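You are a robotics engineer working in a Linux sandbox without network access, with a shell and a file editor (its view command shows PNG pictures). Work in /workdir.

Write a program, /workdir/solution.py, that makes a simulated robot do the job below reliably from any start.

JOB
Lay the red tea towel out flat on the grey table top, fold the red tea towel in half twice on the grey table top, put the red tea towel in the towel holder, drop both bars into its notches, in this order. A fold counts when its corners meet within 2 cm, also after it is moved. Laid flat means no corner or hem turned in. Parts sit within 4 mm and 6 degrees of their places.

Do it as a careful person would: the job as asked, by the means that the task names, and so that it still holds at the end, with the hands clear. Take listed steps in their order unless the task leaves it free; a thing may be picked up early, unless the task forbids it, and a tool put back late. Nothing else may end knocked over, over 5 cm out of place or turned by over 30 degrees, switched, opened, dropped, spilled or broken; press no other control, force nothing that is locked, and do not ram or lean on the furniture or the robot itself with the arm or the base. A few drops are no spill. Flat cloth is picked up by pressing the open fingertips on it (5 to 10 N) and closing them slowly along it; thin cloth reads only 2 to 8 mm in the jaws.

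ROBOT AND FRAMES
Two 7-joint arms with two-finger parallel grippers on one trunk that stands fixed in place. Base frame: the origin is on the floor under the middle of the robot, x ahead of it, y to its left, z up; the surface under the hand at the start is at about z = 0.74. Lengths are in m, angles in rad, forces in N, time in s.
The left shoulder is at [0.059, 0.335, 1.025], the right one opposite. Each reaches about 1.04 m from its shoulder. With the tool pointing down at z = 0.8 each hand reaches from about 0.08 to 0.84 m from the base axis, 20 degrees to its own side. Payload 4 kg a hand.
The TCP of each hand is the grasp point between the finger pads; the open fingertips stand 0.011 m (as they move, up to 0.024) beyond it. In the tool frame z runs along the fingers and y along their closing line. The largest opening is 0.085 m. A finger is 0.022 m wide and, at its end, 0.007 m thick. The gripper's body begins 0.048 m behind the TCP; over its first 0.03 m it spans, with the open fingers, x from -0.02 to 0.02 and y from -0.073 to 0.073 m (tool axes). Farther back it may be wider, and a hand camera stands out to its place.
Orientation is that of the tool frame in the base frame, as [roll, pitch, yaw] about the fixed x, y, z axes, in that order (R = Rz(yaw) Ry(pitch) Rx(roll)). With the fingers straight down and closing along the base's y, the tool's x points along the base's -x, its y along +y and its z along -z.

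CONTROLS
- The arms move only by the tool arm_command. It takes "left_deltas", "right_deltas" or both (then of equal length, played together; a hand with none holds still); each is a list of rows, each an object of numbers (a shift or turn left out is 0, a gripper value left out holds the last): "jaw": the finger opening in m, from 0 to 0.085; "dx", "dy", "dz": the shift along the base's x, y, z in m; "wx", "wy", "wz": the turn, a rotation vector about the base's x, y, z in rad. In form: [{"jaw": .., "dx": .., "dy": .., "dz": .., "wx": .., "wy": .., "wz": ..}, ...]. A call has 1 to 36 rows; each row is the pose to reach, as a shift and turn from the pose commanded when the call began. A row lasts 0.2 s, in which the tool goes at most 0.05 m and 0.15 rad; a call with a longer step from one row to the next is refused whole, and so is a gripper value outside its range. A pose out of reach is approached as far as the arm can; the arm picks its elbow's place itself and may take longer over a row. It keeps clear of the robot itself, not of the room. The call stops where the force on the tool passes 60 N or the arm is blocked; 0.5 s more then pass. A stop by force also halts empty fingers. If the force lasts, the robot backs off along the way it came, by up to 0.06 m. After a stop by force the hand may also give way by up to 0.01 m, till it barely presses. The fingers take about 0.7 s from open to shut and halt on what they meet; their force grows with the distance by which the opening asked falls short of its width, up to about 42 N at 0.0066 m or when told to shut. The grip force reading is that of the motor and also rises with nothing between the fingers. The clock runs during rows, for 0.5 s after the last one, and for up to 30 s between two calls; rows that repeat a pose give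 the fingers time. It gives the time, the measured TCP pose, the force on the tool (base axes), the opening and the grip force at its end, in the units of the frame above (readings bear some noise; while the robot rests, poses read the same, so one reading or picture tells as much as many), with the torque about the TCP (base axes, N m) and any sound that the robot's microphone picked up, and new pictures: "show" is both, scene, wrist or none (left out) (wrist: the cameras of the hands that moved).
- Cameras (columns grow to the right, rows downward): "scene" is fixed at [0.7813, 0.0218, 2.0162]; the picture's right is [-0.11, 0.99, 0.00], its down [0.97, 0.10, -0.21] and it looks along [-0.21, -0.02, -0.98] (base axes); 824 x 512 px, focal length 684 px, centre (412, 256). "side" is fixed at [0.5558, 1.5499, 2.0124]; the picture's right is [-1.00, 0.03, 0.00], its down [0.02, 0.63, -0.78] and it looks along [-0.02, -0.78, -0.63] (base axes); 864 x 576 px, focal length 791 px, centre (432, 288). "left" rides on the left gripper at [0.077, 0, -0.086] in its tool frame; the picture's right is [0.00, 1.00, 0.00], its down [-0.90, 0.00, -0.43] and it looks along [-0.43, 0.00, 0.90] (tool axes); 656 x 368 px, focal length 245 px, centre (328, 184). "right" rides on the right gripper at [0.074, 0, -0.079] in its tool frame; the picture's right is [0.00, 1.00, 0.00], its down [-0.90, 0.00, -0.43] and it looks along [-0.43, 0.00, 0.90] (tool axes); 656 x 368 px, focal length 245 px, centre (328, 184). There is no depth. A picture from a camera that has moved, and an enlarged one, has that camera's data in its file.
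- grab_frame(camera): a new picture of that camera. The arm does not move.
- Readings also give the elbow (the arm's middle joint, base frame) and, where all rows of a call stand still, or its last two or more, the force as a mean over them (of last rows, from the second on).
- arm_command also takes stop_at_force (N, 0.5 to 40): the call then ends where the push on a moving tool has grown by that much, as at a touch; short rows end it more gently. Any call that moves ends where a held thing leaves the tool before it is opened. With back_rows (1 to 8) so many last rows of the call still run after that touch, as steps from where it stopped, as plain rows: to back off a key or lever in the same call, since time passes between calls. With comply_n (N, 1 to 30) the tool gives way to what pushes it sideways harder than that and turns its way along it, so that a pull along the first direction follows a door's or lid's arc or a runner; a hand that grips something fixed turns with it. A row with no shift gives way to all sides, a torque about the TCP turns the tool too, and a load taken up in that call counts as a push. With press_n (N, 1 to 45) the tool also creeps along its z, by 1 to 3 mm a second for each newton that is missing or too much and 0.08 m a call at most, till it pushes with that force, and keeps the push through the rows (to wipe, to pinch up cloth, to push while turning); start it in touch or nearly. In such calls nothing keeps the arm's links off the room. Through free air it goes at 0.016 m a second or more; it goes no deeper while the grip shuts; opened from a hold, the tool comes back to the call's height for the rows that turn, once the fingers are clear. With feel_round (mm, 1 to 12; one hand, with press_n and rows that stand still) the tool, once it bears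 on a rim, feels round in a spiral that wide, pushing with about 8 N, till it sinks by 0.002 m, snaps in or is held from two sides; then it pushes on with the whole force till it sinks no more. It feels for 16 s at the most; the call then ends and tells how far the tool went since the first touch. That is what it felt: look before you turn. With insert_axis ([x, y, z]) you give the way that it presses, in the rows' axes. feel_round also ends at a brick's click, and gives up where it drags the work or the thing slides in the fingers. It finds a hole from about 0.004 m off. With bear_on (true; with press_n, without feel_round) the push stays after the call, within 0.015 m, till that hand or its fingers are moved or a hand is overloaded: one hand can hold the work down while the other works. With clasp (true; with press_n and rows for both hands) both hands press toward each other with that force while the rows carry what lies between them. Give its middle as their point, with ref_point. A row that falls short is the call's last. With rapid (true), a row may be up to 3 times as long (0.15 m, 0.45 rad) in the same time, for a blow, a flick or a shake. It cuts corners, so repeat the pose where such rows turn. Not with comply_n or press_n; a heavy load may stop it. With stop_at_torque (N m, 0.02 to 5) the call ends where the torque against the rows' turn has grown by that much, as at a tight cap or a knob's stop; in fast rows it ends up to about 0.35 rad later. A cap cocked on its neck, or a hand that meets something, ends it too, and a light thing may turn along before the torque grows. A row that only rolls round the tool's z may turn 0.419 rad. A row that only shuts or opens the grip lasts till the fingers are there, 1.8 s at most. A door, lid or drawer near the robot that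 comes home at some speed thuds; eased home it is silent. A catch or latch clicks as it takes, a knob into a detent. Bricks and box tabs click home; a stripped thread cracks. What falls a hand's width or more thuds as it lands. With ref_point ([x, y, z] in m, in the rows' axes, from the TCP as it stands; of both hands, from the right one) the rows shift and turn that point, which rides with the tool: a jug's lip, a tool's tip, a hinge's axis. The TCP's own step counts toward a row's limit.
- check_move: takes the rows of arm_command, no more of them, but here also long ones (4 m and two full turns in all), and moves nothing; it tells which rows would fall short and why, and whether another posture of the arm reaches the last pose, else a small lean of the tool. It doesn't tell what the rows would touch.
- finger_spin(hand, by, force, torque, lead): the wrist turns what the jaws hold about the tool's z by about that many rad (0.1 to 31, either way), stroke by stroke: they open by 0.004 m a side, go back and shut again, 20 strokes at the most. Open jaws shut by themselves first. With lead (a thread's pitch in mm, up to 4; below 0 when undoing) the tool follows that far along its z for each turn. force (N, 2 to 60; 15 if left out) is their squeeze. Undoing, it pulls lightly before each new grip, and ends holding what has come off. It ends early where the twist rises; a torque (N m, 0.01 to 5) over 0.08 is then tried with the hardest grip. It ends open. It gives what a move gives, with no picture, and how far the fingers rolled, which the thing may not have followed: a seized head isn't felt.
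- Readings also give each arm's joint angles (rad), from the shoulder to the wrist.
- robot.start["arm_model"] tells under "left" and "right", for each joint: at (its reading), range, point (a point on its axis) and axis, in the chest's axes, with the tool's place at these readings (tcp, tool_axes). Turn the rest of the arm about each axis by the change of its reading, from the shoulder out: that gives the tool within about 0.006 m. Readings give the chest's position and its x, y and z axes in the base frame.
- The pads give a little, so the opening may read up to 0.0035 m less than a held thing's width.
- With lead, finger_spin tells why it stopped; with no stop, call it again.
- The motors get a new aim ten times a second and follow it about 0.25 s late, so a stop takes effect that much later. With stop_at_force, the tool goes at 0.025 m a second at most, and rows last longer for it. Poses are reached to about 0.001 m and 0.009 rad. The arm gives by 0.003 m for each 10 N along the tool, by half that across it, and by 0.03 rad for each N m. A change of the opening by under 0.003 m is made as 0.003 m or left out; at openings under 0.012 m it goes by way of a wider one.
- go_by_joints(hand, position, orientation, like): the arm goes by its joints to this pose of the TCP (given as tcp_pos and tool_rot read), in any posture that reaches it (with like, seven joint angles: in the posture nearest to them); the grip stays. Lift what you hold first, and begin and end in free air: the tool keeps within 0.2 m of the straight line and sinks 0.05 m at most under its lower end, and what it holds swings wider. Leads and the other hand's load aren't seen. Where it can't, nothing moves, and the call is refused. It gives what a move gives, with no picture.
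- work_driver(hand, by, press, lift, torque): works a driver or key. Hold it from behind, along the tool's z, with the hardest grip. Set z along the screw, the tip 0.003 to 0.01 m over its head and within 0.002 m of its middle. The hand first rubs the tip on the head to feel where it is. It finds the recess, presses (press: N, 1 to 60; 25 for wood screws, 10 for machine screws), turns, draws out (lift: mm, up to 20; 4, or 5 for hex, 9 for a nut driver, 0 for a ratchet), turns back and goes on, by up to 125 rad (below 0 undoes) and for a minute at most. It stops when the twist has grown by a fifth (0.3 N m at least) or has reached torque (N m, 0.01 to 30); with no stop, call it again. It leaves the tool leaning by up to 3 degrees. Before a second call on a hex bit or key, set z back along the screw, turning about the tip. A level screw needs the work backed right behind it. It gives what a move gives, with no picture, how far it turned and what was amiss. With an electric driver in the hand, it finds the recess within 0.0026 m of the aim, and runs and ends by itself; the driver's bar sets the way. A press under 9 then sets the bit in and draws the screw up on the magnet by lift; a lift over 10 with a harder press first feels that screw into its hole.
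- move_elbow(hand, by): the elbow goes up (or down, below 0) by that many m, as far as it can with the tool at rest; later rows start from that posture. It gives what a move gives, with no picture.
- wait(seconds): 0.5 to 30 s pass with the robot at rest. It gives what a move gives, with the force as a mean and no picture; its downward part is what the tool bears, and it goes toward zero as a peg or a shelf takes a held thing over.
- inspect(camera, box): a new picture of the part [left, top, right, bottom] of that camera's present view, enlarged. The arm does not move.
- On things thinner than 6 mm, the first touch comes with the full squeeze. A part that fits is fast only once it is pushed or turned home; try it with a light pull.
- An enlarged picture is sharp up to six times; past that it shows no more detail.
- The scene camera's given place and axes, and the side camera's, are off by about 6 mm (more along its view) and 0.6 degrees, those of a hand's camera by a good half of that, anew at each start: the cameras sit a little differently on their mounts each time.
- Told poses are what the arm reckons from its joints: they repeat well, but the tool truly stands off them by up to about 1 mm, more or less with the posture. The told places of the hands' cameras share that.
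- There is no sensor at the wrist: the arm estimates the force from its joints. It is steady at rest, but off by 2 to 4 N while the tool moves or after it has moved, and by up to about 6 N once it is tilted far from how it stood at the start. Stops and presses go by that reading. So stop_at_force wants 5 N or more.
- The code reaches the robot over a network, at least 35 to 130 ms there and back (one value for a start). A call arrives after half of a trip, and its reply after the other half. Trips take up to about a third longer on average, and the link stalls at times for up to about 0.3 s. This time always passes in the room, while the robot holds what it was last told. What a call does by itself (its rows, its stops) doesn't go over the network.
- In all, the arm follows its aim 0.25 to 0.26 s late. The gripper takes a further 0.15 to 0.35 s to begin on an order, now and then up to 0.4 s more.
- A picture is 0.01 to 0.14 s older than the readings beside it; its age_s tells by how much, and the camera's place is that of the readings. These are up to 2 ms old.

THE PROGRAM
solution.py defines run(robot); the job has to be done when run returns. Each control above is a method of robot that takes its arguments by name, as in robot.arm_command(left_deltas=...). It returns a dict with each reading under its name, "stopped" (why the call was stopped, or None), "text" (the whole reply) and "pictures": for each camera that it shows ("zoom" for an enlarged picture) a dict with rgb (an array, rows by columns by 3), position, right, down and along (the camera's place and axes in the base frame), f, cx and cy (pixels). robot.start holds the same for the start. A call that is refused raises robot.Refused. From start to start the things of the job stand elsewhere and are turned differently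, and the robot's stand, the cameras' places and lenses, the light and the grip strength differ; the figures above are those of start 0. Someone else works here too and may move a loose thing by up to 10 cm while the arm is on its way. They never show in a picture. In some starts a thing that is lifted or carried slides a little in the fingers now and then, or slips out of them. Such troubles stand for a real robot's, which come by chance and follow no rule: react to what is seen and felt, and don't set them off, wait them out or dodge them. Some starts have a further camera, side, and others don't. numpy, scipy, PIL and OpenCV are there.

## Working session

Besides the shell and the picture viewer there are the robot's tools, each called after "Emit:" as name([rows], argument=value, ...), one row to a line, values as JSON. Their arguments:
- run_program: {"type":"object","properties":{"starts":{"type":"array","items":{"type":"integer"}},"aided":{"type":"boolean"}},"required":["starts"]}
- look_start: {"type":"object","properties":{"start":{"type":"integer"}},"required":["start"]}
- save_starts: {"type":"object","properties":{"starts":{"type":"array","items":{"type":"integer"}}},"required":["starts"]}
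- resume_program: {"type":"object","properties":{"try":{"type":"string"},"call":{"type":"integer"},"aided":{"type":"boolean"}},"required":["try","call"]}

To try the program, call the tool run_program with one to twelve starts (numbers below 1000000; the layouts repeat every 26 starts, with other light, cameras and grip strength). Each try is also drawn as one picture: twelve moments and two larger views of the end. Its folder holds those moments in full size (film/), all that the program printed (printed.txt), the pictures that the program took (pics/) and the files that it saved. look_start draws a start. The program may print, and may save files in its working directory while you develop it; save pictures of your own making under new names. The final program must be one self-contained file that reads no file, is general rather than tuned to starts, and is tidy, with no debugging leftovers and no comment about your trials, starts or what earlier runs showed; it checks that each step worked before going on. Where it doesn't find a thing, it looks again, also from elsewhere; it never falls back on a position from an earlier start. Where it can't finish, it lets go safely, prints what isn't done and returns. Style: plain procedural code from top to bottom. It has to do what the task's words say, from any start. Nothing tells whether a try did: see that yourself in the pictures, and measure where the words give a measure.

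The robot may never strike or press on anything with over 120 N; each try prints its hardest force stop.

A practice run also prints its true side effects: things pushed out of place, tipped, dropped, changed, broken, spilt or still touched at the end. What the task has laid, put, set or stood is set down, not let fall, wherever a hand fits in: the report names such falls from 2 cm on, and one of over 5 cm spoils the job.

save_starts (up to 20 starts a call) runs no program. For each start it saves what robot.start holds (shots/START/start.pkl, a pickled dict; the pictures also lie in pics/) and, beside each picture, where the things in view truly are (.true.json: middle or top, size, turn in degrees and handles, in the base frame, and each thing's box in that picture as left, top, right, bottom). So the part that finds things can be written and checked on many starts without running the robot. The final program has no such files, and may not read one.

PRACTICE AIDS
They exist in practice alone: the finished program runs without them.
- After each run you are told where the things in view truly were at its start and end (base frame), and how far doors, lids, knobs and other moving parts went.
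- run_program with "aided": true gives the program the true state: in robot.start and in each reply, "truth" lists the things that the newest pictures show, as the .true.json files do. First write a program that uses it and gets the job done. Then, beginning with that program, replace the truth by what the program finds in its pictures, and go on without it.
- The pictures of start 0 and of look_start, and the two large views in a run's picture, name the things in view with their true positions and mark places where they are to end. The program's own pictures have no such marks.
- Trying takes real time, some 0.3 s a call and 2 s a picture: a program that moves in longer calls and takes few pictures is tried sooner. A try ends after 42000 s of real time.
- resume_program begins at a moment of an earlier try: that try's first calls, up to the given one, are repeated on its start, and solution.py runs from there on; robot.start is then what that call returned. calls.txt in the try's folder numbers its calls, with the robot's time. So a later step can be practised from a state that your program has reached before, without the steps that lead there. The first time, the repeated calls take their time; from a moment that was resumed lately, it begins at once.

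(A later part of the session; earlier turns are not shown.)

```bash
cd /workdir; cat fold.py main.py dev.py solution.py
```

```text
# ---------------------------------------------------------------- folding

def pinch_ridge(spots, yaws, leans, gap=0.034, push=8):
    """Presses both fingertips of each hand on the cloth and shuts them evenly, so that a ridge rises at its spot."""
    goals = {}
    for hand, xy in spots.items():
        lean = reach_lean(hand, at(xy, 0.0), leans[hand], way=along(yaws[hand]), most=0.5)
        if lean is None:
            raise Retry("out of reach")
        low = 0.008 - finger_short(gap) + 0.011 * math.sin(norm(lean))
        goals[hand] = [{"tip": at(xy, 0.06), "yaw": yaws[hand], "lean": lean, "jaw": gap}, {"tip": at(xy, 0.02)}, {"tip": at(xy, low)}]
    move(goals, speed=0.18)
    play({h: [{**S[h], "jaw": gap * k} for k in [1.0] * 6 + list(np.linspace(1, 0, 8)[1:]) + [0.0]] for h in spots}, press_n=push)
    for h in spots: jaws(h, "shut")
    st("shut")
    check_hold(*spots, least=0.001)


def first_fold(box):
    """Lifts the flat towel by its long middle line, so that it hangs doubled, and draws it in over the table's edge."""
    middle, way = box["middle"], box["way"]
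    spots = {h: middle + SIDE[h] * way * (box["length"] / 2 - 0.016) for h in HANDS}
    yaws = {h: pick_yaw(h, at(spots[h], 0.0), across(way), near=side_yaw(h)) for h in HANDS}
    pinch_ridge(spots, yaws, dict.fromkeys(HANDS, (0.0, 0.0)))
    span = norm(S["left"]["tip"] - S["right"]["tip"])
    hang = pair(middle[0], 0.21, span - 0.006)
    for hand in HANDS:
        hang[hand]["yaw"] = side_yaw(hand)
    move(hang, speed=0.15); st("hang")
    draw_in(span - 0.003, SHORT / 2, S["table"]["front"] + SHORT / 2 - 0.01)
    let_go(jaw=0.03)


def abreast(stations, yaws, span):
    """Goals for two close hands that carry a short edge through stations (xy, height, course), leant apart as far as they need."""
    def goal(xy, height, course, leans):
        left = across(along(course))
        return {h: {"tip": at(xy + SIDE[h] * left * span / 2, height), "yaw": yaws[h] + course, "lean": -SIDE[h] * left * lean, "jaw": 0.0}
                for h, lean in zip(HANDS, leans)}

    def cost(station, leans):
        gap = clearance({h: between(h, state, state, 0.0) for h, state in goal(*station, leans).items()})
        return norm(leans) + 0.3 * norm(leans - last) + 50 * max(0.0, 0.022 - gap)

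    legs, last = [], np.array([norm(S[h]["lean"]) for h in HANDS])
    for station in stations:
        last = min((np.array([a, b]) for a in np.arange(0.1, 0.65, 0.1) for b in np.arange(0.1, 0.65, 0.1)), key=lambda leans: cost(station, leans))
        legs.append(goal(*station, last))
    log("leans", np.array([[norm(leg[h]["lean"]) for leg in legs] for h in HANDS]))
    return legs


def second_fold(box):
    """Lifts the doubled towel by its short middle line and draws it in over the table's edge, on a curve toward the holder."""
    middle, way, near = box["middle"], box["way"], S["table"]["near"]
    outer = "left" if middle[1] > -0.04 else "right"
    inner, out = OTHER[outer], -across(way)
    spots = {outer: middle + out * (box["breadth"] / 2 - 0.018), inner: middle - out * (box["breadth"] / 2 - 0.024)}
    yaws = {h: pick_yaw(h, at(spots[h], 0.0), way, near=math.pi) for h in HANDS}
    leans = {outer: -out * 0.15, inner: out * 0.3}
    move({outer: {"tip": at(spots[outer], 0.12), "yaw": yaws[outer], "lean": leans[outer], "jaw": 0.04},
          inner: {"tip": at(spots[inner] - SIDE[outer] * way * 0.12, 0.12), "yaw": yaws[inner], "lean": leans[inner], "jaw": 0.04}})
    pinch_ridge(spots, yaws, leans, gap=0.04)
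    span = norm(S["left"]["tip"] - S["right"]["tip"]) - 0.003
    course = wrap(heading(spots["left"] - spots["right"]) - math.pi / 2)
    entry = np.array([near, max(S["table"]["right"] + 0.33, -0.05)])
    start = (spots["left"] + spots["right"]) / 2
    stations = [(start + part * (entry + [0.08, 0.0] - start), min(0.3, 0.12 + 0.6 * part), course * (1 - part)) for part in np.linspace(0.0, 1.0, 5)]
    stations += [(entry + [x, 0.0], height, 0.0) for x, height in ((-0.035, 0.29), (-0.035, 0.15), (0.04, 0.11))]
    stations += [(entry + [0.1, -0.15] + 0.15 * across(along(c)), 0.1 + 0.02 * c, c) for c in np.linspace(0.0, -math.pi / 4, 4)]
    stations += [(stations[-1][0] + run * along(-math.pi / 4), height, -math.pi / 4) for run, height in ((0.055, 0.045), (0.1, 0.02), (0.115, 0.012))]
    legs = abreast(stations, {h: yaws[h] - course for h in HANDS}, span)
    for part in (legs[:5], legs[5:7], legs[7:]):
        move(together(*part), speed=0.15); st("fold2")
        check_hold(*HANDS)
    let_go(jaw=0.03)
    move({"left": {"tip": at([S["table"]["front"] + 0.05, max(S["table"]["middle"] + 0.25, 0.2)], 0.25), "lean": (0.0, 0.0)}})
    return stations[-1][0] - along(-math.pi / 4) * LONG / 4, along(-math.pi / 4)


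def see_stack(middle, way, base=0.0):
    """Looks at the twice folded towel from above; gives the rectangle that fits it."""
    for _ in range(3):
        pic = look({"right": {**over("right", middle, heading(way) + 1.5 * math.pi, 0.32, 0.2), "jaw": 0.085}})["right"]
        view = cloth_view([pic], middle - 0.3, middle + 0.3, base + 0.008)
        if view is None:
            break
        show("stack", view, pics=[pic]); log("gaps", gaps())
        if view["free"].all() and norm(view["middle"] - middle) < 0.04:
            return outline_box(view, way)
        middle = view["middle"]
    raise Retry("the towel is not where it was")


def trail(hold, course, end, down):
    """Points (xy, course) on which to lead the towel, like a trailer, until it lies straight along down behind end."""
    axle, path = hold - 0.17 * along(course), []
    while (end - hold) @ along(down) > 0 and len(path) < 250:
        wish = down - math.atan((axle - end) @ across(along(down)) / 0.12)
        hold = hold + 0.005 * along(course + np.clip(2.5 * wrap(wish - course), -0.9, 0.9))
        course += wrap(heading(hold - axle) - course)
        axle = hold - 0.17 * along(course)
        path.append((hold, course))
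    return path[::-6][::-1]


def into_holder(box):
    """Takes the folded towel by the middle of its fold and leads it over the holder's side wall, its open end trailing."""
    way, holder = box["way"], S["holder"]
    down = holder[2] - math.pi / 2
    pinch({"right": (box["middle"] + way * box["length"] / 2, -way, 0.04, heading(way) + 1.5 * math.pi)})
    end = holder[:2] + along(down) * (LONG / 4 - 0.035)
    path = trail(S["right"]["tip"][:2], heading(way), end, down)
    goals = []
    for i, (xy, course) in enumerate(path):
        height = min(0.03 * (i + 1.5), np.interp(norm(end - xy), [0.0, 0.03, 0.12, 0.2], [0.024, 0.035, 0.065, P["carry"]]))
        goals.append({"tip": at(xy, height), "yaw": course + 1.5 * math.pi, "lean": (0.0, 0.0)})
    cuts = [0, len(goals) - 12, len(goals) - 7, len(goals)]
    for a, b in zip(cuts, cuts[1:]):
        move({"right": goals[a:b]}, speed=0.12); st("carry"); log("gaps", gaps())
        if P["snaps"]: zoom("scene", S["right"]["tip"] + [0, 0.1, -0.04], 0.22, "carry")
        check_hold("right")
    let_go(["right"], jaw=0.03)
# ---------------------------------------------------------------- the job

def find_holder():
    """Finds the holder roughly in the first pictures, or else in new ones with the hands moved aside."""
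    pics = [S["now"]["pictures"][name] for name in ("scene", "right", "left")]
    for y in (0.45, 0.15, None):
        for pic in pics:
            if (pose := rough_holder(pic, *EVERYWHERE)) is not None:
                return pose
        if y is not None:
            pics = list(look({h: {"tip": at([0.4, SIDE[h] * y], 0.4), "yaw": math.pi} for h in HANDS}).values()) + [grab("scene")]
    raise Trouble("the holder is not found")


def table_edges(pics):
    x, y = S["holder"][:2]
    return np.array([table_edge(pics, (0.12, y + 0.26), (x - 0.1, y + 0.7), 0, 1),
                     table_edge(pics, (x - 0.2, y + 0.55), (x + 0.25, y + 1.0), 1, -1)], float)


def set_zone(near, left, right):
    S["table"] = {"near": near, "front": max(near + 0.035, 0.37), "far": near + 0.69, "left": left, "right": right,
                  "middle": max((left + right) / 2, right + LONG / 2 + 0.025)}


def find_zone(scene):
    """Finds the table's near and left edges and the room that holder and bars leave; an edge counts once two looks agree on it."""
    x, y = S["holder"][:2]
    seen = [table_edges([scene])]
    near, left = np.where(np.isnan(seen[0]), (x - 0.3, y + 0.8), seen[0])
    set_zone(near, left, y + HOLDER[1] / 2)
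    edges = np.full(2, np.nan)
    for step in (0.1, 0.03, 0.17, 0.0):
        seen.append(table_edges(survey_pictures(S["table"]["front"] + step)))
        edges = np.where(np.isnan(edges) & (np.abs(seen[-1] - seen[:-1]) < 0.035).any(0), seen[-1], edges)
        log("edges", seen[0], seen[-1])
        if not np.isnan(edges).any():
            break
    else:
        raise Trouble("the table's edges are not found")
    xy = S["holder"][:2] - [0.12, 0.0]
    pic = look({"right": over("right", xy, math.pi, 0.47)})["right"]
    pose = rough_holder(pic, xy - 0.4, xy + 0.4)
    S["holder"] = S["holder"] if pose is None else pose
    ends = [bar[1] + abs(math.sin(bar[2])) * BAR / 2 for bar in rough_bars(pic, xy - 0.4, xy + 0.4)]
    set_zone(*edges, max([p[1] for p in box_corners(S["holder"], HOLDER, 0.0)] + ends))
    log("zone", {k: round(float(v), 3) for k, v in S["table"].items()}, S["holder"], np.array(ends))
import time, pickle, os, re
T0=time.time()
START=int(re.search(r'start(\d+)',os.getcwd()).group(1)) if 'start' in os.getcwd() else -1
def log(*a):
    with open('log.txt','a') as f: print(*[np.round(x,3).tolist() if isinstance(x,np.ndarray) else round(x,4) if isinstance(x,float) else x for x in a],file=f)
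def begin(robot):
    S['robot']=robot; note(robot.start)
    for h in HANDS: read_hand(h)
    S['cams']=dict(robot.start.get('pictures') or {})
def cam(name):
    if name not in S['cams']:
        S['cams'][name]=note(S['robot'].grab_frame(camera=name))['pictures'][name]
    return S['cams'][name]
def thing(name,key=None):
    return [t for t in S['truth'] if t['name']==name and (key is None or key in t)]
def tc(): return np.array(thing('red tea towel')[0]['own_corners'])
def st(tag):
    n=S['now']; t=thing('red tea towel') if 'truth' in S else None
    log(f"[{tag}] t={n['time_s']} real={time.time()-T0:.0f}", *(f"{h[0]}:{np.round(tip_of(h),3).tolist()} y{math.degrees(S[h]['yaw']):.0f} w={n[h+'_width']} F={n[h+'_contact_force']}" for h in HANDS))
    if t and tag[0]!='_': log('      ',t[0]['own_corners'],t[0]['lies_open'],t[0]['top_z'], {k:v for k,v in t[0].items() if k not in ('name','centre','corners','top_z','own_corners','lies_open','box')} or '')
NS=[0]
def keep(tag,rgb):
    NS[0]+=1; cv2.imwrite(f'v{NS[0]:02d}_{tag}.jpg',np.clip(rgb,0,255).astype(np.uint8)[...,::-1],[cv2.IMWRITE_JPEG_QUALITY,90])
def zoom(name,c,r,tag=None):
    if name=='side' and 'side' not in S['cams']: name='scene'
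    pic=cam(name); u=project(pic,c); k=pic['f']*r/((np.array(c)-pic['position'])@pic['along']); h,w=pic['rgb'].shape[:2]
    b=[max(0,u[0]-k*w/h),max(0,u[1]-k),min(w,u[0]+k*w/h),min(h,u[1]+k)]
    try: p=note(S['robot'].inspect(camera=name,box=[int(x) for x in b]))['pictures']['zoom']
    except Exception as e: log('zoom failed',e); return None
    if tag: keep(tag,p['rgb'])
    return p
def snap(name,tag=None):
    p=note(S['robot'].grab_frame(camera=name))['pictures'][name]
    if tag: keep(tag,p['rgb'])
    return p
def draw(view,tips=(),marks=()):
    im=np.ascontiguousarray(np.clip(view['rgb'],0,255).astype(np.uint8)); im[~view['known']]//=3
    P=lambda p:tuple(int(round(x)) for x in ((np.asarray(p)[:2]-view['low'])/view['cell'])[::-1])
    for p,f in zip(view['outline'][::2],view['free'][::2]): cv2.circle(im,P(p),0,(0,255,0) if f else (255,0,255))
    for t in tips:
        for e in t['edges']: cv2.line(im,P(t['point']),P(t['point']+0.03*e),(0,0,255),1)
        cv2.putText(im,f"{math.degrees(t['angle']):.0f} b{t['blunt']*1000:.0f} w{t['weave']:.1f} {t['runs'][0]*100:.0f}/{t['runs'][1]*100:.0f}",(min(P(t['point'])[0],im.shape[1]-140),P(t['point'])[1]),0,0.45,(0,255,255) if t['clean'] else (255,255,0),1)
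    for m in marks: cv2.circle(im,P(m),4,(0,255,255),1)
    return im
def show(tag,view,tips=(),marks=(),pics=None):
    if view is None: log('no view',tag); return
    if 'truth' in S and thing('red tea towel'): marks=list(marks)+list(tc())
    keep(tag,draw(view,tips,marks))
    if pics: pickle.dump((pics,S.get('truth')),open(f'v{NS[0]:02d}_{tag}.pkl','wb'))
def jaws(h,tag):
    if not P.get('jaws'): return
    p=note(S['robot'].inspect(camera=h,box=[228,150,428,262]))['pictures']['zoom']; keep(tag+h[0],p['rgb'])
P=dict(tries=7,carry=0.09,gap2=0.04,inset1=0.014,short1=0.024,leanf=0.15,leann=0.3,inset2=0.025,depth2=0.042,outer2=0.008,short2=0.034,hem=0.034,over1=0.0,land1=0.012,open1=0.04,sweep1=0.0,side=0.035,over2=0.0,push2=8,land2=0.018,open2=0.05,sweep2=0.0,jaws=0,rounds=4,snaps=0,sweep=1,until=170,lays=1)
def set_table(tb):
    near=tb[0]-0.345
    S['table']=dict(right=tb[1]-0.134,near=near,far=tb[0]+0.345,left=tb[1]+0.499,middle=tb[1]+0.183,front=max(near+0.035,0.37))
def gaps():
    if 'truth' not in S or not thing('red tea towel'): return ''
    c=tc(); return np.round([norm(c[i]-c[j]) for i,j in ((0,1),(3,2),(0,3),(1,2),(0,2),(1,3))],3)
def truth_of(name):
    return [(t['centre'],t['yaw'],t.get('tilt')) for t in thing(name,'centre')] if 'truth' in S else ''
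def dump(tag,pic):
    pickle.dump((pic,S.get('truth')),open(f'v{NS[0]:02d}_{tag}.pkl','wb'))
for f in ('core','find','cloth','fold','bars','main','dev'): exec(open(f'/workdir/{f}.py').read())
def run(robot):
    begin(robot); P['snaps']=1; P['carry']={0:0.07,4:0.09,9:0.11,13:0.09,18:0.07,3:0.11}.get(START,0.09)
    try:
        S['holder']=find_holder(); find_zone(robot.start['pictures']['scene'])
        box=lay_flat(); log('FLAT')
        first_fold(box); log('FOLD1')
        box=measure(survey(),0.004)
        guess=second_fold(box); log('FOLD2')
        see_holder()
        box=see_stack(*guess); st('stack')
        into_holder(box); log('IN')
        see_stack(S['holder'][:2],along(S['holder'][2]-math.pi/2),0.008); st('in')
        drop_bars(); log('BARS')
    except (Trouble,Retry) as why: log('TROUBLE',why)
    st('end'); log('gaps',gaps(),truth_of('towel holder'),truth_of('dark wooden bar'))
```

```bash
cd /workdir; cat bars.py find.py; ls runs | tail -20
```

```text
# ---------------------------------------------------------------- the bars

def box_corners(pose, size, height):
    """The corners of a level rectangle round a pose."""
    return [at(p, height) for p in placed(pose, np.array([[-1, -1], [-1, 1], [1, 1], [1, -1]]) * size / 2)]


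def see_holder():
    """Measures the holder from above with the right hand's camera; gives its pose and the enlarged picture."""
    for tries in range(5):
        guess = S["holder"]
        jaw = 0.0 if holds("right") else 0.085
        pic = look({"right": {**over("right", guess[:2], math.pi, 0.44 + 0.02 * tries, 0.22), "jaw": jaw}})["right"]
        pose = rough_holder(pic, guess[:2] - 0.35, guess[:2] + 0.35)
        if pose is not None and norm(pose[:2] - guess[:2]) < 0.025:
            pic = enlarged("right", pic, box_corners(pose, HOLDER + (0.13, 0.08), RIM))
            exact = exact_holder(pic, pose)
            keep("holder", pic["rgb"]); dump("holder", pic); log("holder", pose, exact is not None and exact.round(4).tolist(), S.get("fit"), truth_of("towel holder"))
            if exact is not None:
                S["holder"] = np.r_[exact[:3], 0.0]
                return S["holder"], pic
        elif pose is None:
            pose = rough_holder(grab("scene"), *EVERYWHERE)
        S["holder"] = guess if pose is None else pose
    raise Trouble("the holder is not found")


def notch_line(holder, side):
    """The pose of a bar that sits in the holder's left (side 1) or right (side -1) pair of notches."""
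    return np.r_[holder[:2] + side * NOTCH_AT * across(along(holder[2])), holder[2], NOTCH_FLOOR - (CAP - SHAFT) / 2]


def lies_on(bar, line):
    return norm(bar[:2] - line[:2]) < 0.05 and abs((bar[:2] - line[:2]) @ across(along(line[2]))) < 0.015 and abs(wrap(bar[2] - line[2], math.pi)) < 0.1


def is_seated(pic, line):
    bar = exact_bar(pic, line)
    log("seated?", None if bar is None else (bar - line).round(4).tolist(), S.get("fit"))
    return bar is not None and bool(np.all(np.abs(np.r_[(bar - line)[:2] @ turn([0, 0, line[2]])[:2, :2], (bar - line)[2:]]) < [0.003, 0.004, 0.025, 0.005]))


def loose_bars(holder, taken):
    """Yields rough poses of bars that are not in their notches, looking in one place after the other."""
    for offset in ((-0.2, 0.0), (0.0, 0.0), None, (-0.1, 0.25), (0.2, 0.0)):
        if offset is None:
            bars = rough_bars(grab("scene"), *EVERYWHERE)
        else:
            xy = holder[:2] + offset
            bars = rough_bars(look({"right": {**over("right", xy, math.pi, 0.4), "jaw": 0.05}})["right"], xy - 0.35, xy + 0.35)
        log("bars at", offset, [b.round(3).tolist() for b in bars])
        yield from (bar for bar in sorted(bars, key=lambda b: (b[3] < 0.03, b[0])) if not any(lies_on(bar, line) for line in taken))


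def see_bar(guess):
    """Measures a bar from close above; None if it is not there."""
    for _ in range(3):
        yaw = math.pi + wrap(guess[2] + math.pi / 2, math.pi)
        pic = look({"right": {**over("right", guess[:2], yaw, guess[3] + 0.24, 0.1), "jaw": 0.05}})["right"]
        bars = rough_bars(pic, guess[:2] - 0.28, guess[:2] + 0.28)
        bar = min(bars, key=lambda b: norm(b[:2] - guess[:2]) + 2 * abs((b[:2] - guess[:2]) @ across(along(guess[2]))), default=None)
        if bar is None:
            return None
        if norm(bar[:2] - guess[:2]) < 0.025:
            pic = enlarged("right", pic, box_corners(bar, np.array([BAR + 0.07, 0.12]), bar[3]))
            exact = exact_bar(pic, bar)
            keep("bar", pic["rgb"]); dump("bar", pic); log("bar", bar, exact is not None and exact.round(4).tolist(), S.get("fit"), truth_of("dark wooden bar"))
            if exact is not None:
                return np.r_[exact[:3], exact[3] if exact[3] > 0.006 else 0.0]
        guess = bar
    return None


def bar_grip(pose, yaw, offset, pitch, lift=0.0):
    """The hand's goal on a bar's shaft, so far from its middle and leaning along it by pitch."""
    tip = at(pose[:2] + offset * along(yaw), pose[3] + CAP / 2 + lift) + (0.008 - 0.008 * abs(pitch)) * tool_axes(yaw, pitch * along(yaw))[:, 2]
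    return {"tip": tip, "yaw": yaw, "lean": pitch * along(yaw)}


def plan_grip(bar, line, holder):
    """Yaws at the bar and at its notches, offset and pitch with which the arm reaches both and the fingers clear the prongs."""
    prongs = placed(holder, np.array([(u * HOLDER[0] / 2, v * NOTCH_AT + w) for u in (-1, 1) for v in (-1, 1) for w in (-0.02, 0.0, 0.02)]))
    plans = []
    for yaws in ((wrap(bar[2], math.pi) + i * math.pi, line[2] + j * math.pi) for i in range(3) for j in range(3)):
        for offset in np.linspace(-0.06, 0.06, 13):
            near = np.abs((prongs - bar[:2] - offset * along(yaws[0])) @ np.array([along(yaws[0]), across(along(yaws[0]))]).T)
            touches = np.any((near[:, 0] < 0.026) & (near[:, 1] < 0.054))
            for pitch in np.linspace(-0.5, 0.5, 11):
                plans.append((abs(offset) * 8 + abs(pitch) + touches + 0.05 * abs(yaws[0] - yaws[1]) + 0.1 * abs(yaws[1] - math.pi), *yaws, offset, pitch))
    for _, first, second, offset, pitch in sorted(plans):
        goals = [bar_grip(pose, yaw, offset, pitch, lift) for pose, yaw in ((bar, first), (line, second)) for lift in (0.0, 0.08)]
        spans = [posture("right", g["tip"], tool_axes(g["yaw"], g["lean"]))[:2] for g in goals]
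        if all(0.277 < s < 0.71 and b < 1.88 for s, b in spans) and all(yaw_room("right", g["tip"], g["yaw"]) > 0.3 for g in goals):
            return first, second, offset, pitch
    raise Retry("a bar is out of reach")


def lower(goal):
    """Lowers the right hand gently to its goal; gives by how much something keeps it higher."""
    move({"right": goal}, speed=0.02, stop_at_force=6)
    return tip_of("right")[2] - goal["tip"][2]


def check_bar_held():
    if not SHAFT - 0.005 < width("right") < SHAFT + 0.002:
        raise Retry("the bar is not in the hand")


def rise(height):
    move({"right": {"tip": at(S["right"]["tip"], max(height, S["right"]["tip"][2] - TOP))}})


def set_bar(bar, side):
    """Takes a bar and lowers it into a pair of notches, shifting it lengthwise if an end cap lands on the prongs."""
    line = notch_line(S["holder"], side)
    first, second, offset, pitch = plan_grip(bar, line, S["holder"])
    log("plan", first, second, offset, pitch)
    move({"right": [{**bar_grip(bar, first, offset, pitch, 0.09), "jaw": 0.026}, bar_grip(bar, first, offset, pitch, 0.025)]})
    if lower(bar_grip(bar, first, offset, pitch)) > 0.005:
        raise Retry("the fingers met something beside the bar")
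    move({"right": [{"jaw": 0.0}, {}, {}, {}]})
    check_bar_held()
    carry = CARRY - line[3]
    pic = move({"right": [bar_grip(bar, first, offset, pitch, max(0.01, CARRY - bar[3])), bar_grip(line, second, offset, pitch, carry)]},
               speed=0.12, show="wrist")["pictures"]["right"]
    check_bar_held()
    seen = rough_holder(pic, line[:2] - 0.35, line[:2] + 0.35)
    log("holder still?", None if seen is None else (seen - S["holder"]).round(3).tolist(), truth_of("dark wooden bar"))
    if seen is None or norm(seen[:2] - S["holder"][:2]) > 0.012 or abs(seen[2] - S["holder"][2]) > 0.06:
        line = notch_line(see_holder()[0], side)
        second += wrap(line[2] - second, math.pi)
    move({"right": [bar_grip(line, second, offset, pitch, carry), bar_grip(line, second, offset, pitch, 0.032)]}, speed=0.12)
    check_bar_held()
    heights = []
    for shift in (0.0, 0.003, -0.003, 0.006, -0.006, 0.01, -0.01, 0.0):
        goal = bar_grip(line, second, offset + shift, pitch)
        if heights:
            move({"right": [{"tip": S["right"]["tip"] + 0.005 * UP}, {"tip": goal["tip"] + (heights[-1] + 0.005) * UP}]})
        heights.append(lower(goal)); log("shift", shift, "high", heights[-1])
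        if heights[-1] < max(0.007, heights[0] - 0.006):
            return


def drop_bars():
    """Goes on until the pictures show a bar seated in each pair of notches."""
    for _ in range(8):
        try:
            holder, pic = see_holder()
            lines = {side: notch_line(holder, side) for side in (-1, 1)}
            bars = rough_bars(pic, holder[:2] - 0.25, holder[:2] + 0.25)
            seated = [side for side, line in lines.items() if is_seated(pic, line)]
            taken = [side for side, line in lines.items() if side in seated or any(lies_on(bar, line) for bar in bars)]
            log("seated", seated, "taken", taken)
            if len(seated) == 2:
                return
            side = next(s for s in lines if s not in (seated if len(taken) == 2 else taken))
            guesses = [lines[side]] if side in taken else loose_bars(holder, [lines[s] for s in taken])
            bar = next((b for b in map(see_bar, guesses) if b is not None), None)
            if bar is None:
                raise Retry("no loose bar is seen")
            set_bar(bar, side)
        except Retry as why:
            log("again:", str(why)[:70])
            if holds("right"):
                lower({"tip": at(S["right"]["tip"], 0.003)})
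        move({"right": [{"jaw": 0.026}, {}, {}, {}]})
        rise(0.14)
    raise Trouble("the bars are not both in their notches")
# ---------------------------------------------------------------- finding the table, the holder and the bars

def ramp(values, zero, one):
    return np.clip((values - zero) / (one - zero), 0.0, 1.0)


def looks_like(rgb, shown):
    """How much each place looks like the table, the holder's pale wood and a bar's dark wood, from 0 to 1."""
    red, yellow, light = tints(rgb, shown)
    return {"table": ramp(np.hypot(red, yellow), 0.13, 0.07) * ramp(np.abs(light), 0.7, 0.45),
            "holder": ramp(yellow, 0.08, 0.42) * ramp(red, 0.8, 0.6),
            "bar": ramp(red, 0.1, 0.3) * ramp(red, 0.95, 0.75) * ramp(light, -0.05, -0.3) * ramp(yellow - 0.5 * red, 0.25, 0.15)}


def table_edge(pics, low, high, axis, sign):
    """Where between low and high the grey top begins (sign 1) or ends (sign -1) along x (axis 0) or y (axis 1); None if not seen."""
    cell, steps, seen = 0.002, 0.0, 0.0
    for pic in pics:
        rgb, shown = from_above(pic, low, high, 0.0, cell)
        if shown.sum() > 500:
            rgb = cv2.blur(rgb, (7, 1) if axis == 0 else (1, 7))
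            grey, plain = looks_like(rgb, shown)["table"] > 0.3, tints(rgb, shown)[0] < 0.4
            tone, grey, plain, shown = (np.moveaxis(a, axis, 0)[::-sign] for a in (np.log(rgb + 6.0), grey, plain, shown))
            shown = ndimage.binary_erosion(shown[:-4] & shown[4:], np.ones((1, 9)))
            change = np.minimum(np.linalg.norm(tone[4:] - tone[:-4], axis=2), 0.15)
            steps, seen = steps + (change * (shown & grey[:-4] & plain[4:])).sum(1), seen + shown.sum(1)
    rows = np.arange(low[axis], high[axis], cell)[::-sign][2:-2]
    step = steps / np.maximum(seen, 100) * np.ones(len(rows))
    sharp = np.flatnonzero(step > max(0.05, 0.7 * step.max()))
    return float(np.mean(rows[sharp[sharp < sharp[0] + 5]])) if len(sharp) else None


def best_match(pic, kind, low, high, height, shape, ring, angles):
    """Candidates (score, x, y, angle), the best first, for a filled rectangle of that kind with a clear ring round it."""
    cell = 0.004
    rgb, shown = from_above(pic, low, high, height, cell)
    likeness = looks_like(cv2.GaussianBlur(rgb, (0, 0), 0.5), shown)[kind].astype(np.float32)
    field = np.where(shown, likeness - 0.5, 0.0).astype(np.float32)
    reach = np.arange(-(k := int(norm(shape) / 2 / cell) + 8), k + 1) * cell
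    x, y = np.meshgrid(reach, reach, indexing="ij")
    scores = []
    for angle in angles:
        out = np.maximum(np.abs(x * math.cos(angle) + y * math.sin(angle)) - shape[0] / 2, np.abs(y * math.cos(angle) - x * math.sin(angle)) - shape[1] / 2)
        inside, outside = (out < 0) & (out > -0.012), (out > 0.004) & (out < 0.004 + ring)
        scores.append(cv2.filter2D(field, -1, (inside / inside.sum() - outside / outside.sum()).astype(np.float32), borderType=cv2.BORDER_CONSTANT))
    score, turned = np.max(scores, 0), np.argmax(scores, 0)
    peaks = np.argwhere((score == ndimage.maximum_filter(score, 7)) & (score > 0.3))
    return sorted(((score[i, j], low[0] + i * cell, low[1] + j * cell, angles[turned[i, j]]) for i, j in peaks), reverse=True)


def placed(pose, points):
    """Points given in a thing's own axes, in the base frame."""
    return pose[:2] + np.outer(points[:, 0], along(pose[2])) + np.outer(points[:, 1], across(along(pose[2])))


def fit_edges(pic, kind, pose, model):
    """Refines a pose (x, y, angle, height of the foot) by edge points (u, v, top, bottom, outward u, outward v); None if they don't fit."""
    pose, model, eye = np.array(pose, float), np.array(model, float), np.array(pic["position"])
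    rgb, shown = from_above(pic, pose[:2] - 0.3, pose[:2] + 0.3, 0.0, 0.004)
    for reach in (0.021, 0.006, 0.003):
        steps = np.arange(-reach - 0.003, reach + 0.0031, 0.00025)
        points, normals = placed(pose, model), placed(np.r_[0.0, 0.0, pose[2]], model[:, 4:])
        z = TOP + np.where(np.sum((eye[:2] - points) * normals, 1) < 0, model[:, 2], model[:, 3])
        xy = points[:, None] + steps[:, None] * normals[:, None]
        colours, free = sample(pic, np.dstack([xy, np.broadcast_to(z[:, None] + pose[3], xy.shape[:2])]))
        like = looks_like(np.vstack([colours.reshape(-1, 3), rgb[shown]]), np.r_[np.zeros(free.size, bool), np.ones(shown.sum(), bool)])
        like = like[kind][:free.size].reshape(free.shape)
        slope = np.abs(ndimage.gaussian_filter1d(colours[..., 0] - colours[..., 2], 3, axis=1, order=1, mode="nearest"))
        edge = (slope / (np.median(slope.max(1)) + 1e-6))[:, 12:-12] * ramp(like[:, :-24] - like[:, 24:], 0.1, 0.4)
        edge *= free[:, :-24] & free[:, 24:]
        good = edge.max(1) > 0.35
        if min(np.sum(good & (model[:, 4:] @ side > 0.5)) for side in ((1, 0), (-1, 0), (0, 1), (0, -1))) < 3:
            return None
        rays = ((points + steps[12:-12][edge.argmax(1)][:, None] * normals - eye[:2]) / (eye[2] - z - pose[3])[:, None])[good]

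        def misfit(p):
            return np.sum((eye[:2] + rays * (eye[2] - z[good] - p[3])[:, None] - placed(p, model[good])) * normals[good], 1)

        fit = optimize.least_squares(misfit, pose, loss="soft_l1" if reach > 0.01 else "cauchy", f_scale=0.0006)
        pose = fit.x
    S["fit"] = (kind, int(good.sum()), len(good), round(float(np.median(np.abs(fit.fun))), 5))
    return pose if np.median(np.abs(fit.fun)) < 0.0012 and good.mean() > 0.35 else None


def rough_holder(pic, low, high):
    """The holder's pose (x, y, angle of its short sides, 0), or None."""
    found = best_match(pic, "holder", low, high, RIM, HOLDER, 0.016, np.radians(np.arange(-45, 46, 3)))
    return np.r_[found[0][1:], 0.0] if found else None


def exact_holder(pic, pose):
    clear = [v for v in np.linspace(-0.156, 0.156, 53) if abs(abs(v) - NOTCH_AT - 0.003) > 0.032]
    model = [(s * HOLDER[0] / 2, v, RIM, 0.0, s, 0) for s in (-1, 1) for v in clear]
    model += [(u, s * HOLDER[1] / 2, RIM, 0.0, 0, s) for s in (-1, 1) for u in np.linspace(-0.11, 0.11, 25)]
    return fit_edges(pic, "holder", pose, model)


def rough_bars(pic, low, high):
    """The poses (x, y, angle, height of the foot) of the bars that the picture shows, the plainest first."""
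    found, bars = [], []
    for foot in (0.0, 0.02, NOTCH_FLOOR - 0.004, 0.055):
        matches = best_match(pic, "bar", low, high, foot + CAP / 2, (BAR, SHAFT), 0.008, np.radians(np.arange(-88, 91, 2)))
        found += [(*match, foot) for match in matches]
    for score, *pose in sorted(found, reverse=True):
        if score > 0.42 and all(abs((pose[:2] - b[:2]) @ across(along(b[2]))) > 0.025 or abs(wrap(pose[2] - b[2], math.pi)) > 0.4 for b in bars):
            bars.append(np.array(pose))
    return bars[:2]


def exact_bar(pic, pose):
    model = [(u, s * SHAFT / 2, (CAP + SHAFT) / 2, (CAP - SHAFT) / 2, 0, s) for s in (-1, 1) for u in np.linspace(-0.105, 0.105, 12)]
    model += [(s * BAR / 2, v, CAP - 0.001, 0.001, s, 0) for s in (-1, 1) for v in np.linspace(-0.007, 0.007, 10)]
    return fit_edges(pic, "bar", pose, model)
020_start18
021_start0
021_start18
021_start3
021_start4
021_start7
021_start9
022_start18
023_start0
023_start1
023_start13
023_start17
023_start6
023_start9
024_start0
024_start13
024_start18
024_start3
024_start4
024_start9
```

```bash
cd /workdir/runs; ls 024_start4 | tr '\n' ' '; echo; grep -n -A40 '^FOLD1' 024_start4/log.txt | cut -c1-260 | head -60
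```

```text
calib.pkl calls.txt film film.png log.txt pics printed.txt solution.py v01_survey.jpg v01_survey.pkl v02_closer.jpg v02_closer.pkl v03_strip.jpg v03_strip.pkl v04_closel.jpg v04_closel.pkl v05_twist.jpg v05_twist.pkl v06_peak.jpg v06_peak.pkl v07_closer.jpg v07_closer.pkl v08_survey.jpg v08_survey.pkl v09_survey.jpg v09_survey.pkl v10_measure.jpg v10_measure.pkl v11_closel.jpg v11_closel.pkl v12_closer.jpg v12_closer.pkl v13_survey.jpg v13_survey.pkl v14_measure.jpg v14_measure.pkl v15_survey.jpg v15_survey.pkl v16_measure.jpg v16_measure.pkl v17_holder.jpg v17_holder.pkl v18_stack.jpg v18_stack.pkl 
69:FOLD1
70-[survey] t=173.5 real=839 l:[0.501, -0.027, 1.103] y90 w=0.0851 F=[-0.1, -0.8, 0.0] r:[0.5, -0.339, 1.104] y270 w=0.0851 F=[-0.8, -0.3, 0.1]
71-       [[0.377, 0.067, 0.741], [0.387, 0.066, 0.741], [0.371, -0.429, 0.741], [0.373, -0.425, 0.743]] 0.5 0.76 
72-box [0.457, -0.182] 89.2 0.4964 0.179 0.0082 0.0076 [0.0, 0.006, 0.005, 0.008] [0.504, 0.193] free 1.0
73-gaps [0.01, 0.005, 0.492, 0.495, 0.496, 0.491]
74-box [0.457, -0.182] 89.2 0.4935 0.1784 0.008 0.0069 [0.0, 0.007, 0.003, 0.008] [0.5, 0.191] free 1.0
75-   tight 0.023 3 7
76-   tight 0.0234 0 14
77-[shut] t=186.5 real=890 l:[0.396, -0.182, 0.745] y179 w=0.0025 F=[-1.8, -0.1, 9.1] r:[0.529, -0.182, 0.743] y179 w=0.0039 F=[-2.1, 1.0, 8.6]
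78-       [[0.37, 0.047, 0.741], [0.379, 0.047, 0.741], [0.379, -0.419, 0.741], [0.375, -0.409, 0.743]] 0.47 0.763 
79-leans [[0.3, 0.3, 0.3, 0.3, 0.3, 0.3, 0.3, 0.3, 0.3, 0.3, 0.3, 0.3, 0.3, 0.3, 0.3], [0.2, 0.2, 0.2, 0.2, 0.2, 0.2, 0.2, 0.2, 0.2, 0.2, 0.2, 0.2, 0.2, 0.2, 0.2]]
80-   tight 0.0197 6 19
81-[fold2] t=191.2 real=930 l:[0.31, 0.016, 1.036] y90 w=0.002 F=[1.1, -0.6, 0.3] r:[0.31, -0.116, 1.035] y90 w=0.0036 F=[-0.9, -0.6, -0.2]
82-       [[0.314, 0.036, 0.804], [0.302, -0.069, 0.765], [0.285, -0.058, 0.764], [0.311, 0.027, 0.81]] 0.07 1.052 
83-   tight 0.0235 3 9
84-[fold2] t=194.4 real=959 l:[0.196, 0.015, 0.89] y90 w=0.002 F=[-0.2, -1.0, 1.7] r:[0.196, -0.115, 0.89] y90 w=0.0036 F=[-1.6, -0.8, -0.5]
85-       [[0.194, 0.034, 0.659], [0.209, -0.083, 0.618], [0.203, -0.066, 0.617], [0.195, 0.027, 0.664]] 0.07 0.907 
86-   tight 0.0218 6 18
87-[fold2] t=199.0 real=1010 l:[0.564, -0.129, 0.751] y45 w=0.002 F=[-0.9, -0.3, 3.2] r:[0.472, -0.222, 0.751] y45 w=0.0036 F=[-0.9, 0.1, 2.2]
88-       [[0.427, 0.044, 0.741], [0.312, -0.006, 0.744], [0.318, 0.006, 0.741], [0.423, 0.045, 0.742]] 0.29 0.771 
89-   tight 0.0236 0 6
90-FOLD2
91-holder [0.52, -0.674, 0.0, 0.0] [0.5177, -0.6738, 0.0003, -0.0024] ('holder', 112, 112, 1e-05) [([0.518, -0.674, 0.77], -90.0, 0)]
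92-gaps [0.125, 0.112, 0.004, 0.014, 0.115, 0.122]
93-box [0.43, -0.106] -29.6 0.2822 0.1825 0.0355 0.0374 [0.007, 0.044, 0.026, 0.013] [0.309, 0.228] free 1.0
94-[stack] t=212.4 real=1050 l:[0.42, 0.2, 0.989] y45 w=0.03 F=[-0.1, -1.1, 1.2] r:[0.422, -0.095, 0.953] y225 w=0.0851 F=[-2.4, 1.0, -0.1]
95-       [[0.427, 0.044, 0.741], [0.312, -0.006, 0.744], [0.318, 0.006, 0.741], [0.423, 0.045, 0.742]] 0.3 0.773 
96-[shut] t=218.9 real=1075 l:[0.42, 0.2, 0.99] y45 w=0.03 F=[0.3, -1.0, 0.9] r:[0.521, -0.156, 0.744] y240 w=0.0081 F=[2.4, -0.3, 7.6]
97-       [[0.428, 0.043, 0.741], [0.313, -0.008, 0.744], [0.32, 0.005, 0.741], [0.424, 0.043, 0.742]] 0.28 0.773 
98-   off right 0.2386 stopped in row 4 (right hand): the held thing left the tool; []
99-TROUBLE stopped in row 4 (right hand): the held thing left the tool; the commanded pose is now the measured one
100-[end] t=220.1 real=1082 l:[0.42, 0.2, 0.99] y45 w=0.03 F=[0.4, -1.0, 0.8] r:[0.532, -0.177, 0.781] y237 w=0.0 F=[-3.1, -0.6, -1.2]
101-       [[0.428, 0.044, 0.741], [0.313, -0.007, 0.744], [0.32, 0.005, 0.741], [0.424, 0.043, 0.742]] 0.3 0.77 
102-gaps [0.126, 0.111, 0.004, 0.014, 0.115, 0.122] [] [([0.274, -0.641, 0.751], -178.0, 0), ([0.334, -0.633, 0.751], 176.0, 0)]
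```

```bash
cd /workdir/runs; for s in 13 9 18 3; do echo == $s; grep -A26 '^FOLD1' 024_start$s/log.txt | cut -c1-230 | tail -22; done
```

```text
== 13
box [0.455, 0.184] 90.2 0.4938 0.179 0.0074 0.0064 [0.006, 0.005, 0.001, 0.006] [0.499, 0.191] free 1.0
   tight 0.0236 3 7
   tight 0.0236 0 14
[shut] t=183.2 real=1038 l:[0.527, 0.184, 0.743] y180 w=0.0051 F=[-1.2, 0.7, 7.9] r:[0.394, 0.187, 0.746] y180 w=0.0039 F=[-2.2, 2.8, 8.2]
       [[0.378, 0.419, 0.746], [0.374, 0.411, 0.749], [0.372, -0.047, 0.742], [0.377, -0.049, 0.741]] 0.47 0.76 
leans [[0.2, 0.2, 0.2, 0.2, 0.2, 0.2, 0.2, 0.2, 0.2, 0.2, 0.2, 0.2, 0.2, 0.2, 0.2], [0.3, 0.3, 0.3, 0.3, 0.3, 0.3, 0.3, 0.3, 0.3, 0.3, 0.3, 0.3, 0.3, 0.3, 0.3]]
   tight 0.0193 6 19
[fold2] t=187.8 real=1072 l:[0.358, 0.294, 1.035] y270 w=0.0048 F=[0.4, -0.2, 0.6] r:[0.36, 0.161, 1.034] y270 w=0.0021 F=[-2.5, 0.7, -1.0]
       [[0.339, 0.234, 0.762], [0.364, 0.153, 0.803], [0.372, 0.15, 0.798], [0.352, 0.245, 0.763]] 0.06 1.05 
   tight 0.0222 8 9
[fold2] t=190.4 real=1091 l:[0.245, 0.294, 0.89] y270 w=0.0048 F=[-1.6, -0.6, -0.3] r:[0.245, 0.164, 0.889] y270 w=0.0021 F=[-1.6, 1.5, -1.5]
       [[0.238, 0.229, 0.616], [0.254, 0.156, 0.658], [0.261, 0.152, 0.654], [0.252, 0.242, 0.618]] 0.07 0.904 
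   tight 0.0214 6 18
[fold2] t=194.7 real=1131 l:[0.613, 0.15, 0.752] y225 w=0.0048 F=[-1.2, 0.2, 0.4] r:[0.522, 0.059, 0.753] y225 w=0.0024 F=[-2.1, 0.5, 1.7]
       [[0.369, 0.285, 0.746], [0.345, 0.193, 0.75], [0.34, 0.188, 0.741], [0.378, 0.29, 0.741]] 0.29 0.769 
   tight 0.0218 5 6
FOLD2
holder [0.568, -0.322, 0.0, 0.0] [0.5683, -0.3227, 0.0043, -0.0023] ('holder', 112, 112, 2e-05) [([0.568, -0.324, 0.77], -90.0, 0)]
gaps [0.095, 0.109, 0.011, 0.011, 0.101, 0.103]
box [0.491, 0.19] -54.1 0.2757 0.1817 0.0346 0.0297 [0.04, 0.01, 0.008, 0.017] [0.299, 0.217] free 1.0
[stack] t=206.5 real=1168 l:[0.422, 0.435, 0.99] y225 w=0.03 F=[-0.5, 0.4, 0.9] r:[0.469, 0.181, 0.951] y225 w=0.0852 F=[-1.9, 1.1, -0.7]
       [[0.369, 0.285, 0.746], [0.345, 0.193, 0.75], [0.34, 0.188, 0.741], [0.378, 0.29, 0.741]] 0.3 0.771 
== 9
FOLD1
[survey] t=237.9 real=1341 l:[0.537, 0.018, 1.101] y90 w=0.0853 F=[0.3, 0.0, 1.2] r:[0.543, -0.298, 1.103] y270 w=0.0853 F=[0.4, 0.3, -0.2]
       [[0.43, 0.112, 0.753], [0.423, 0.105, 0.741], [0.418, -0.39, 0.745], [0.417, -0.374, 0.743]] 0.5 0.757 
box [0.5, -0.139] 90.0 0.503 0.1793 0.0119 0.0052 [0.0, 0.005, 0.008, 0.014] [0.511, 0.189] free 1.0
gaps [0.016, 0.016, 0.486, 0.495, 0.502, 0.479]
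box [0.5, -0.139] 90.0 0.5 0.1771 0.0113 0.0063 [0.0, 0.005, 0.007, 0.013] [0.51, 0.189] free 1.0
   tight 0.0217 3 7
   tight 0.0228 0 14
   off left 0.0089  []
[shut] t=261.1 real=1514 l:[0.441, -0.141, 0.744] y180 w=0.005 F=[1.5, -0.7, 8.2] r:[0.57, -0.139, 0.743] y180 w=0.0032 F=[0.5, -0.1, 7.6]
       [[0.427, 0.092, 0.753], [0.42, 0.085, 0.741], [0.422, -0.374, 0.745], [0.422, -0.358, 0.743]] 0.47 0.764 
leans [[0.3, 0.3, 0.3, 0.3, 0.3, 0.3, 0.3, 0.3, 0.3, 0.3, 0.3, 0.3, 0.3, 0.2, 0.2], [0.3, 0.3, 0.3, 0.3, 0.3, 0.3, 0.3, 0.3, 0.3, 0.3, 0.3, 0.3, 0.3, 0.3, 0.3]]
   tight 0.02 0 19
   off left 0.2544  ['left hand out of reach, approached as far as the arm can: row 4 (row 4: the arm ']
   off right 0.2157  ['left hand out of reach, approached as far as the arm can: row 4 (row 4: the arm ']
[fold2] t=264.9 real=1557 l:[0.438, -0.138, 0.836] y180 w=0.0025 F=[0.2, -2.1, 0.3] r:[0.565, -0.14, 0.855] y180 w=0.0032 F=[-0.5, -0.6, -1.1]
       [[0.422, 0.031, 0.754], [0.417, 0.026, 0.741], [0.425, -0.316, 0.745], [0.426, -0.3, 0.743]] 0.35 0.872 
   tight -0.0245 5 17
TROUBLE the hands would meet
[end] t=264.9 real=1557 l:[0.438, -0.138, 0.836] y180 w=0.0025 F=[0.2, -2.1, 0.3] r:[0.565, -0.14, 0.855] y180 w=0.0032 F=[-0.5, -0.6, -1.1]
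       [[0.422, 0.031, 0.754], [0.417, 0.026, 0.741], [0.425, -0.316, 0.745], [0.426, -0.3, 0.743]] 0.35 0.872 
gaps [0.015, 0.016, 0.331, 0.342, 0.347, 0.326] [] [([0.426, -0.622, 0.751], -179.0, 0), ([0.494, -0.623, 0.751], -176.0, 0)]
== 18
box [0.548, 0.213] 90.7 0.4979 0.1779 0.006 0.0058 [0.001, 0.006, 0.003, 0.007] [0.502, 0.188] free 1.0
   tight 0.0225 3 7
   tight 0.0225 0 14
[shut] t=189.4 real=917 l:[0.62, 0.213, 0.743] y180 w=0.0068 F=[-1.0, -0.4, 8.6] r:[0.488, 0.213, 0.745] y181 w=0.0061 F=[-3.4, -0.4, 7.7]
       [[0.468, -0.02, 0.745], [0.469, -0.007, 0.743], [0.467, 0.444, 0.748], [0.465, 0.444, 0.741]] 0.48 0.76 
leans [[0.1, 0.2, 0.2, 0.2, 0.2, 0.2, 0.2, 0.2, 0.2, 0.2, 0.2, 0.2, 0.2, 0.3, 0.3], [0.4, 0.3, 0.3, 0.3, 0.3, 0.3, 0.3, 0.3, 0.3, 0.3, 0.3, 0.3, 0.3, 0.3, 0.3]]
   tight 0.0187 6 19
[fold2] t=194.6 real=968 l:[0.506, 0.289, 1.035] y270 w=0.0061 F=[0.8, 0.3, -0.3] r:[0.507, 0.158, 1.035] y270 w=0.0048 F=[-1.5, -0.3, -0.1]
       [[0.509, 0.138, 0.794], [0.509, 0.143, 0.806], [0.491, 0.138, 0.805], [0.507, 0.15, 0.794]] 0.05 1.048 
   tight 0.0221 3 9
[fold2] t=197.1 real=994 l:[0.394, 0.288, 0.889] y270 w=0.0061 F=[1.5, 0.4, 0.3] r:[0.392, 0.161, 0.89] y270 w=0.0048 F=[0.3, 0.2, 1.3]
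       [[0.397, 0.137, 0.649], [0.397, 0.142, 0.662], [0.381, 0.137, 0.66], [0.395, 0.148, 0.65]] 0.05 0.904 
   tight 0.0203 0 18
[fold2] t=201.4 real=1036 l:[0.76, 0.144, 0.752] y225 w=0.0061 F=[0.1, 0.8, -0.5] r:[0.672, 0.054, 0.754] y225 w=0.0031 F=[-1.7, 1.4, 4.5]
       [[0.485, 0.184, 0.744], [0.491, 0.175, 0.747], [0.491, 0.186, 0.754], [0.489, 0.191, 0.747]] 0.25 0.768 
   tight 0.0232 5 6
FOLD2
holder [0.72, -0.274, 0.0, 0.0] [0.7182, -0.2746, 0.0034, -0.0026] ('holder', 112, 112, 2e-05) [([0.718, -0.274, 0.77], -90.0, 0)]
gaps [0.011, 0.009, 0.008, 0.013, 0.011, 0.016]
box [0.636, 0.164] -43.4 0.2502 0.1806 0.0058 0.0028 [0.006, 0.001, 0.003, 0.008] [0.255, 0.185] free 1.0
[stack] t=213.9 real=1070 l:[0.513, 0.462, 0.989] y225 w=0.0299 F=[-0.4, -0.8, 0.3] r:[0.591, 0.152, 0.942] y225 w=0.0847 F=[-0.7, 1.4, 0.0]
       [[0.486, 0.184, 0.744], [0.491, 0.175, 0.747], [0.491, 0.186, 0.754], [0.489, 0.191, 0.747]] 0.26 0.756 
== 3
box [0.454, -0.238] 89.7 0.4907 0.1786 0.0078 0.0076 [0.0, 0.008, 0.001, 0.004] [0.498, 0.192] free 1.0
   tight 0.0232 3 7
   tight 0.023 0 14
[shut] t=226.4 real=1305 l:[0.392, -0.241, 0.745] y179 w=0.0032 F=[-0.1, 0.2, 7.7] r:[0.526, -0.239, 0.743] y180 w=0.004 F=[-0.2, -0.4, 7.3]
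       [[0.372, -0.471, 0.741], [0.379, -0.459, 0.752], [0.374, -0.011, 0.753], [0.381, -0.014, 0.751]] 0.47 0.761 
leans [[0.3, 0.3, 0.3, 0.3, 0.3, 0.3, 0.3, 0.3, 0.3, 0.3, 0.3, 0.3, 0.3, 0.3, 0.3], [0.2, 0.2, 0.2, 0.2, 0.2, 0.2, 0.2, 0.2, 0.2, 0.2, 0.2, 0.2, 0.2, 0.2, 0.2]]
   tight 0.0135 3 19
[fold2] t=231.1 real=1356 l:[0.409, 0.018, 1.033] y90 w=0.0032 F=[-3.3, -0.1, -0.7] r:[0.408, -0.115, 1.036] y90 w=0.004 F=[-1.1, -0.3, 0.0]
       [[0.413, 0.024, 0.795], [0.397, 0.026, 0.81], [0.422, 0.03, 0.802], [0.426, 0.022, 0.805]] 0.05 1.051 
   tight 0.0236 3 9
[fold2] t=233.5 real=1382 l:[0.295, 0.015, 0.89] y90 w=0.0032 F=[-1.3, 1.7, -2.0] r:[0.295, -0.115, 0.889] y90 w=0.004 F=[-1.5, 0.8, 1.3]
       [[0.298, 0.029, 0.652], [0.282, 0.03, 0.666], [0.305, 0.034, 0.659], [0.308, 0.029, 0.662]] 0.05 0.905 
   tight 0.0219 8 18
[fold2] t=237.8 real=1436 l:[0.665, -0.13, 0.754] y45 w=0.0029 F=[0.9, 2.1, 2.4] r:[0.571, -0.221, 0.752] y45 w=0.004 F=[-0.2, -0.2, 2.2]
       [[0.528, 0.049, 0.743], [0.527, 0.037, 0.756], [0.54, 0.044, 0.745], [0.528, 0.045, 0.741]] 0.24 0.768 
   tight 0.0242 0 6
FOLD2
holder [0.62, -0.722, 0.0, 0.0] [0.6187, -0.7211, -0.0071, -0.0017] ('holder', 112, 112, 1e-05) [([0.618, -0.724, 0.77], -90.0, 0)]
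gaps [0.018, 0.012, 0.005, 0.018, 0.012, 0.018]
box [0.552, -0.095] -45.3 0.2496 0.1805 0.0048 0.0045 [0.004, 0.007, 0.005, 0.006] [0.255, 0.187] free 1.0
[stack] t=252.1 real=1478 l:[0.421, 0.199, 0.991] y45 w=0.03 F=[-0.6, 1.5, -0.9] r:[0.521, -0.095, 0.953] y225 w=0.0852 F=[-0.3, 0.4, 0.5]
       [[0.528, 0.049, 0.744], [0.527, 0.037, 0.757], [0.539, 0.044, 0.746], [0.528, 0.045, 0.741]] 0.26 0.763 
```

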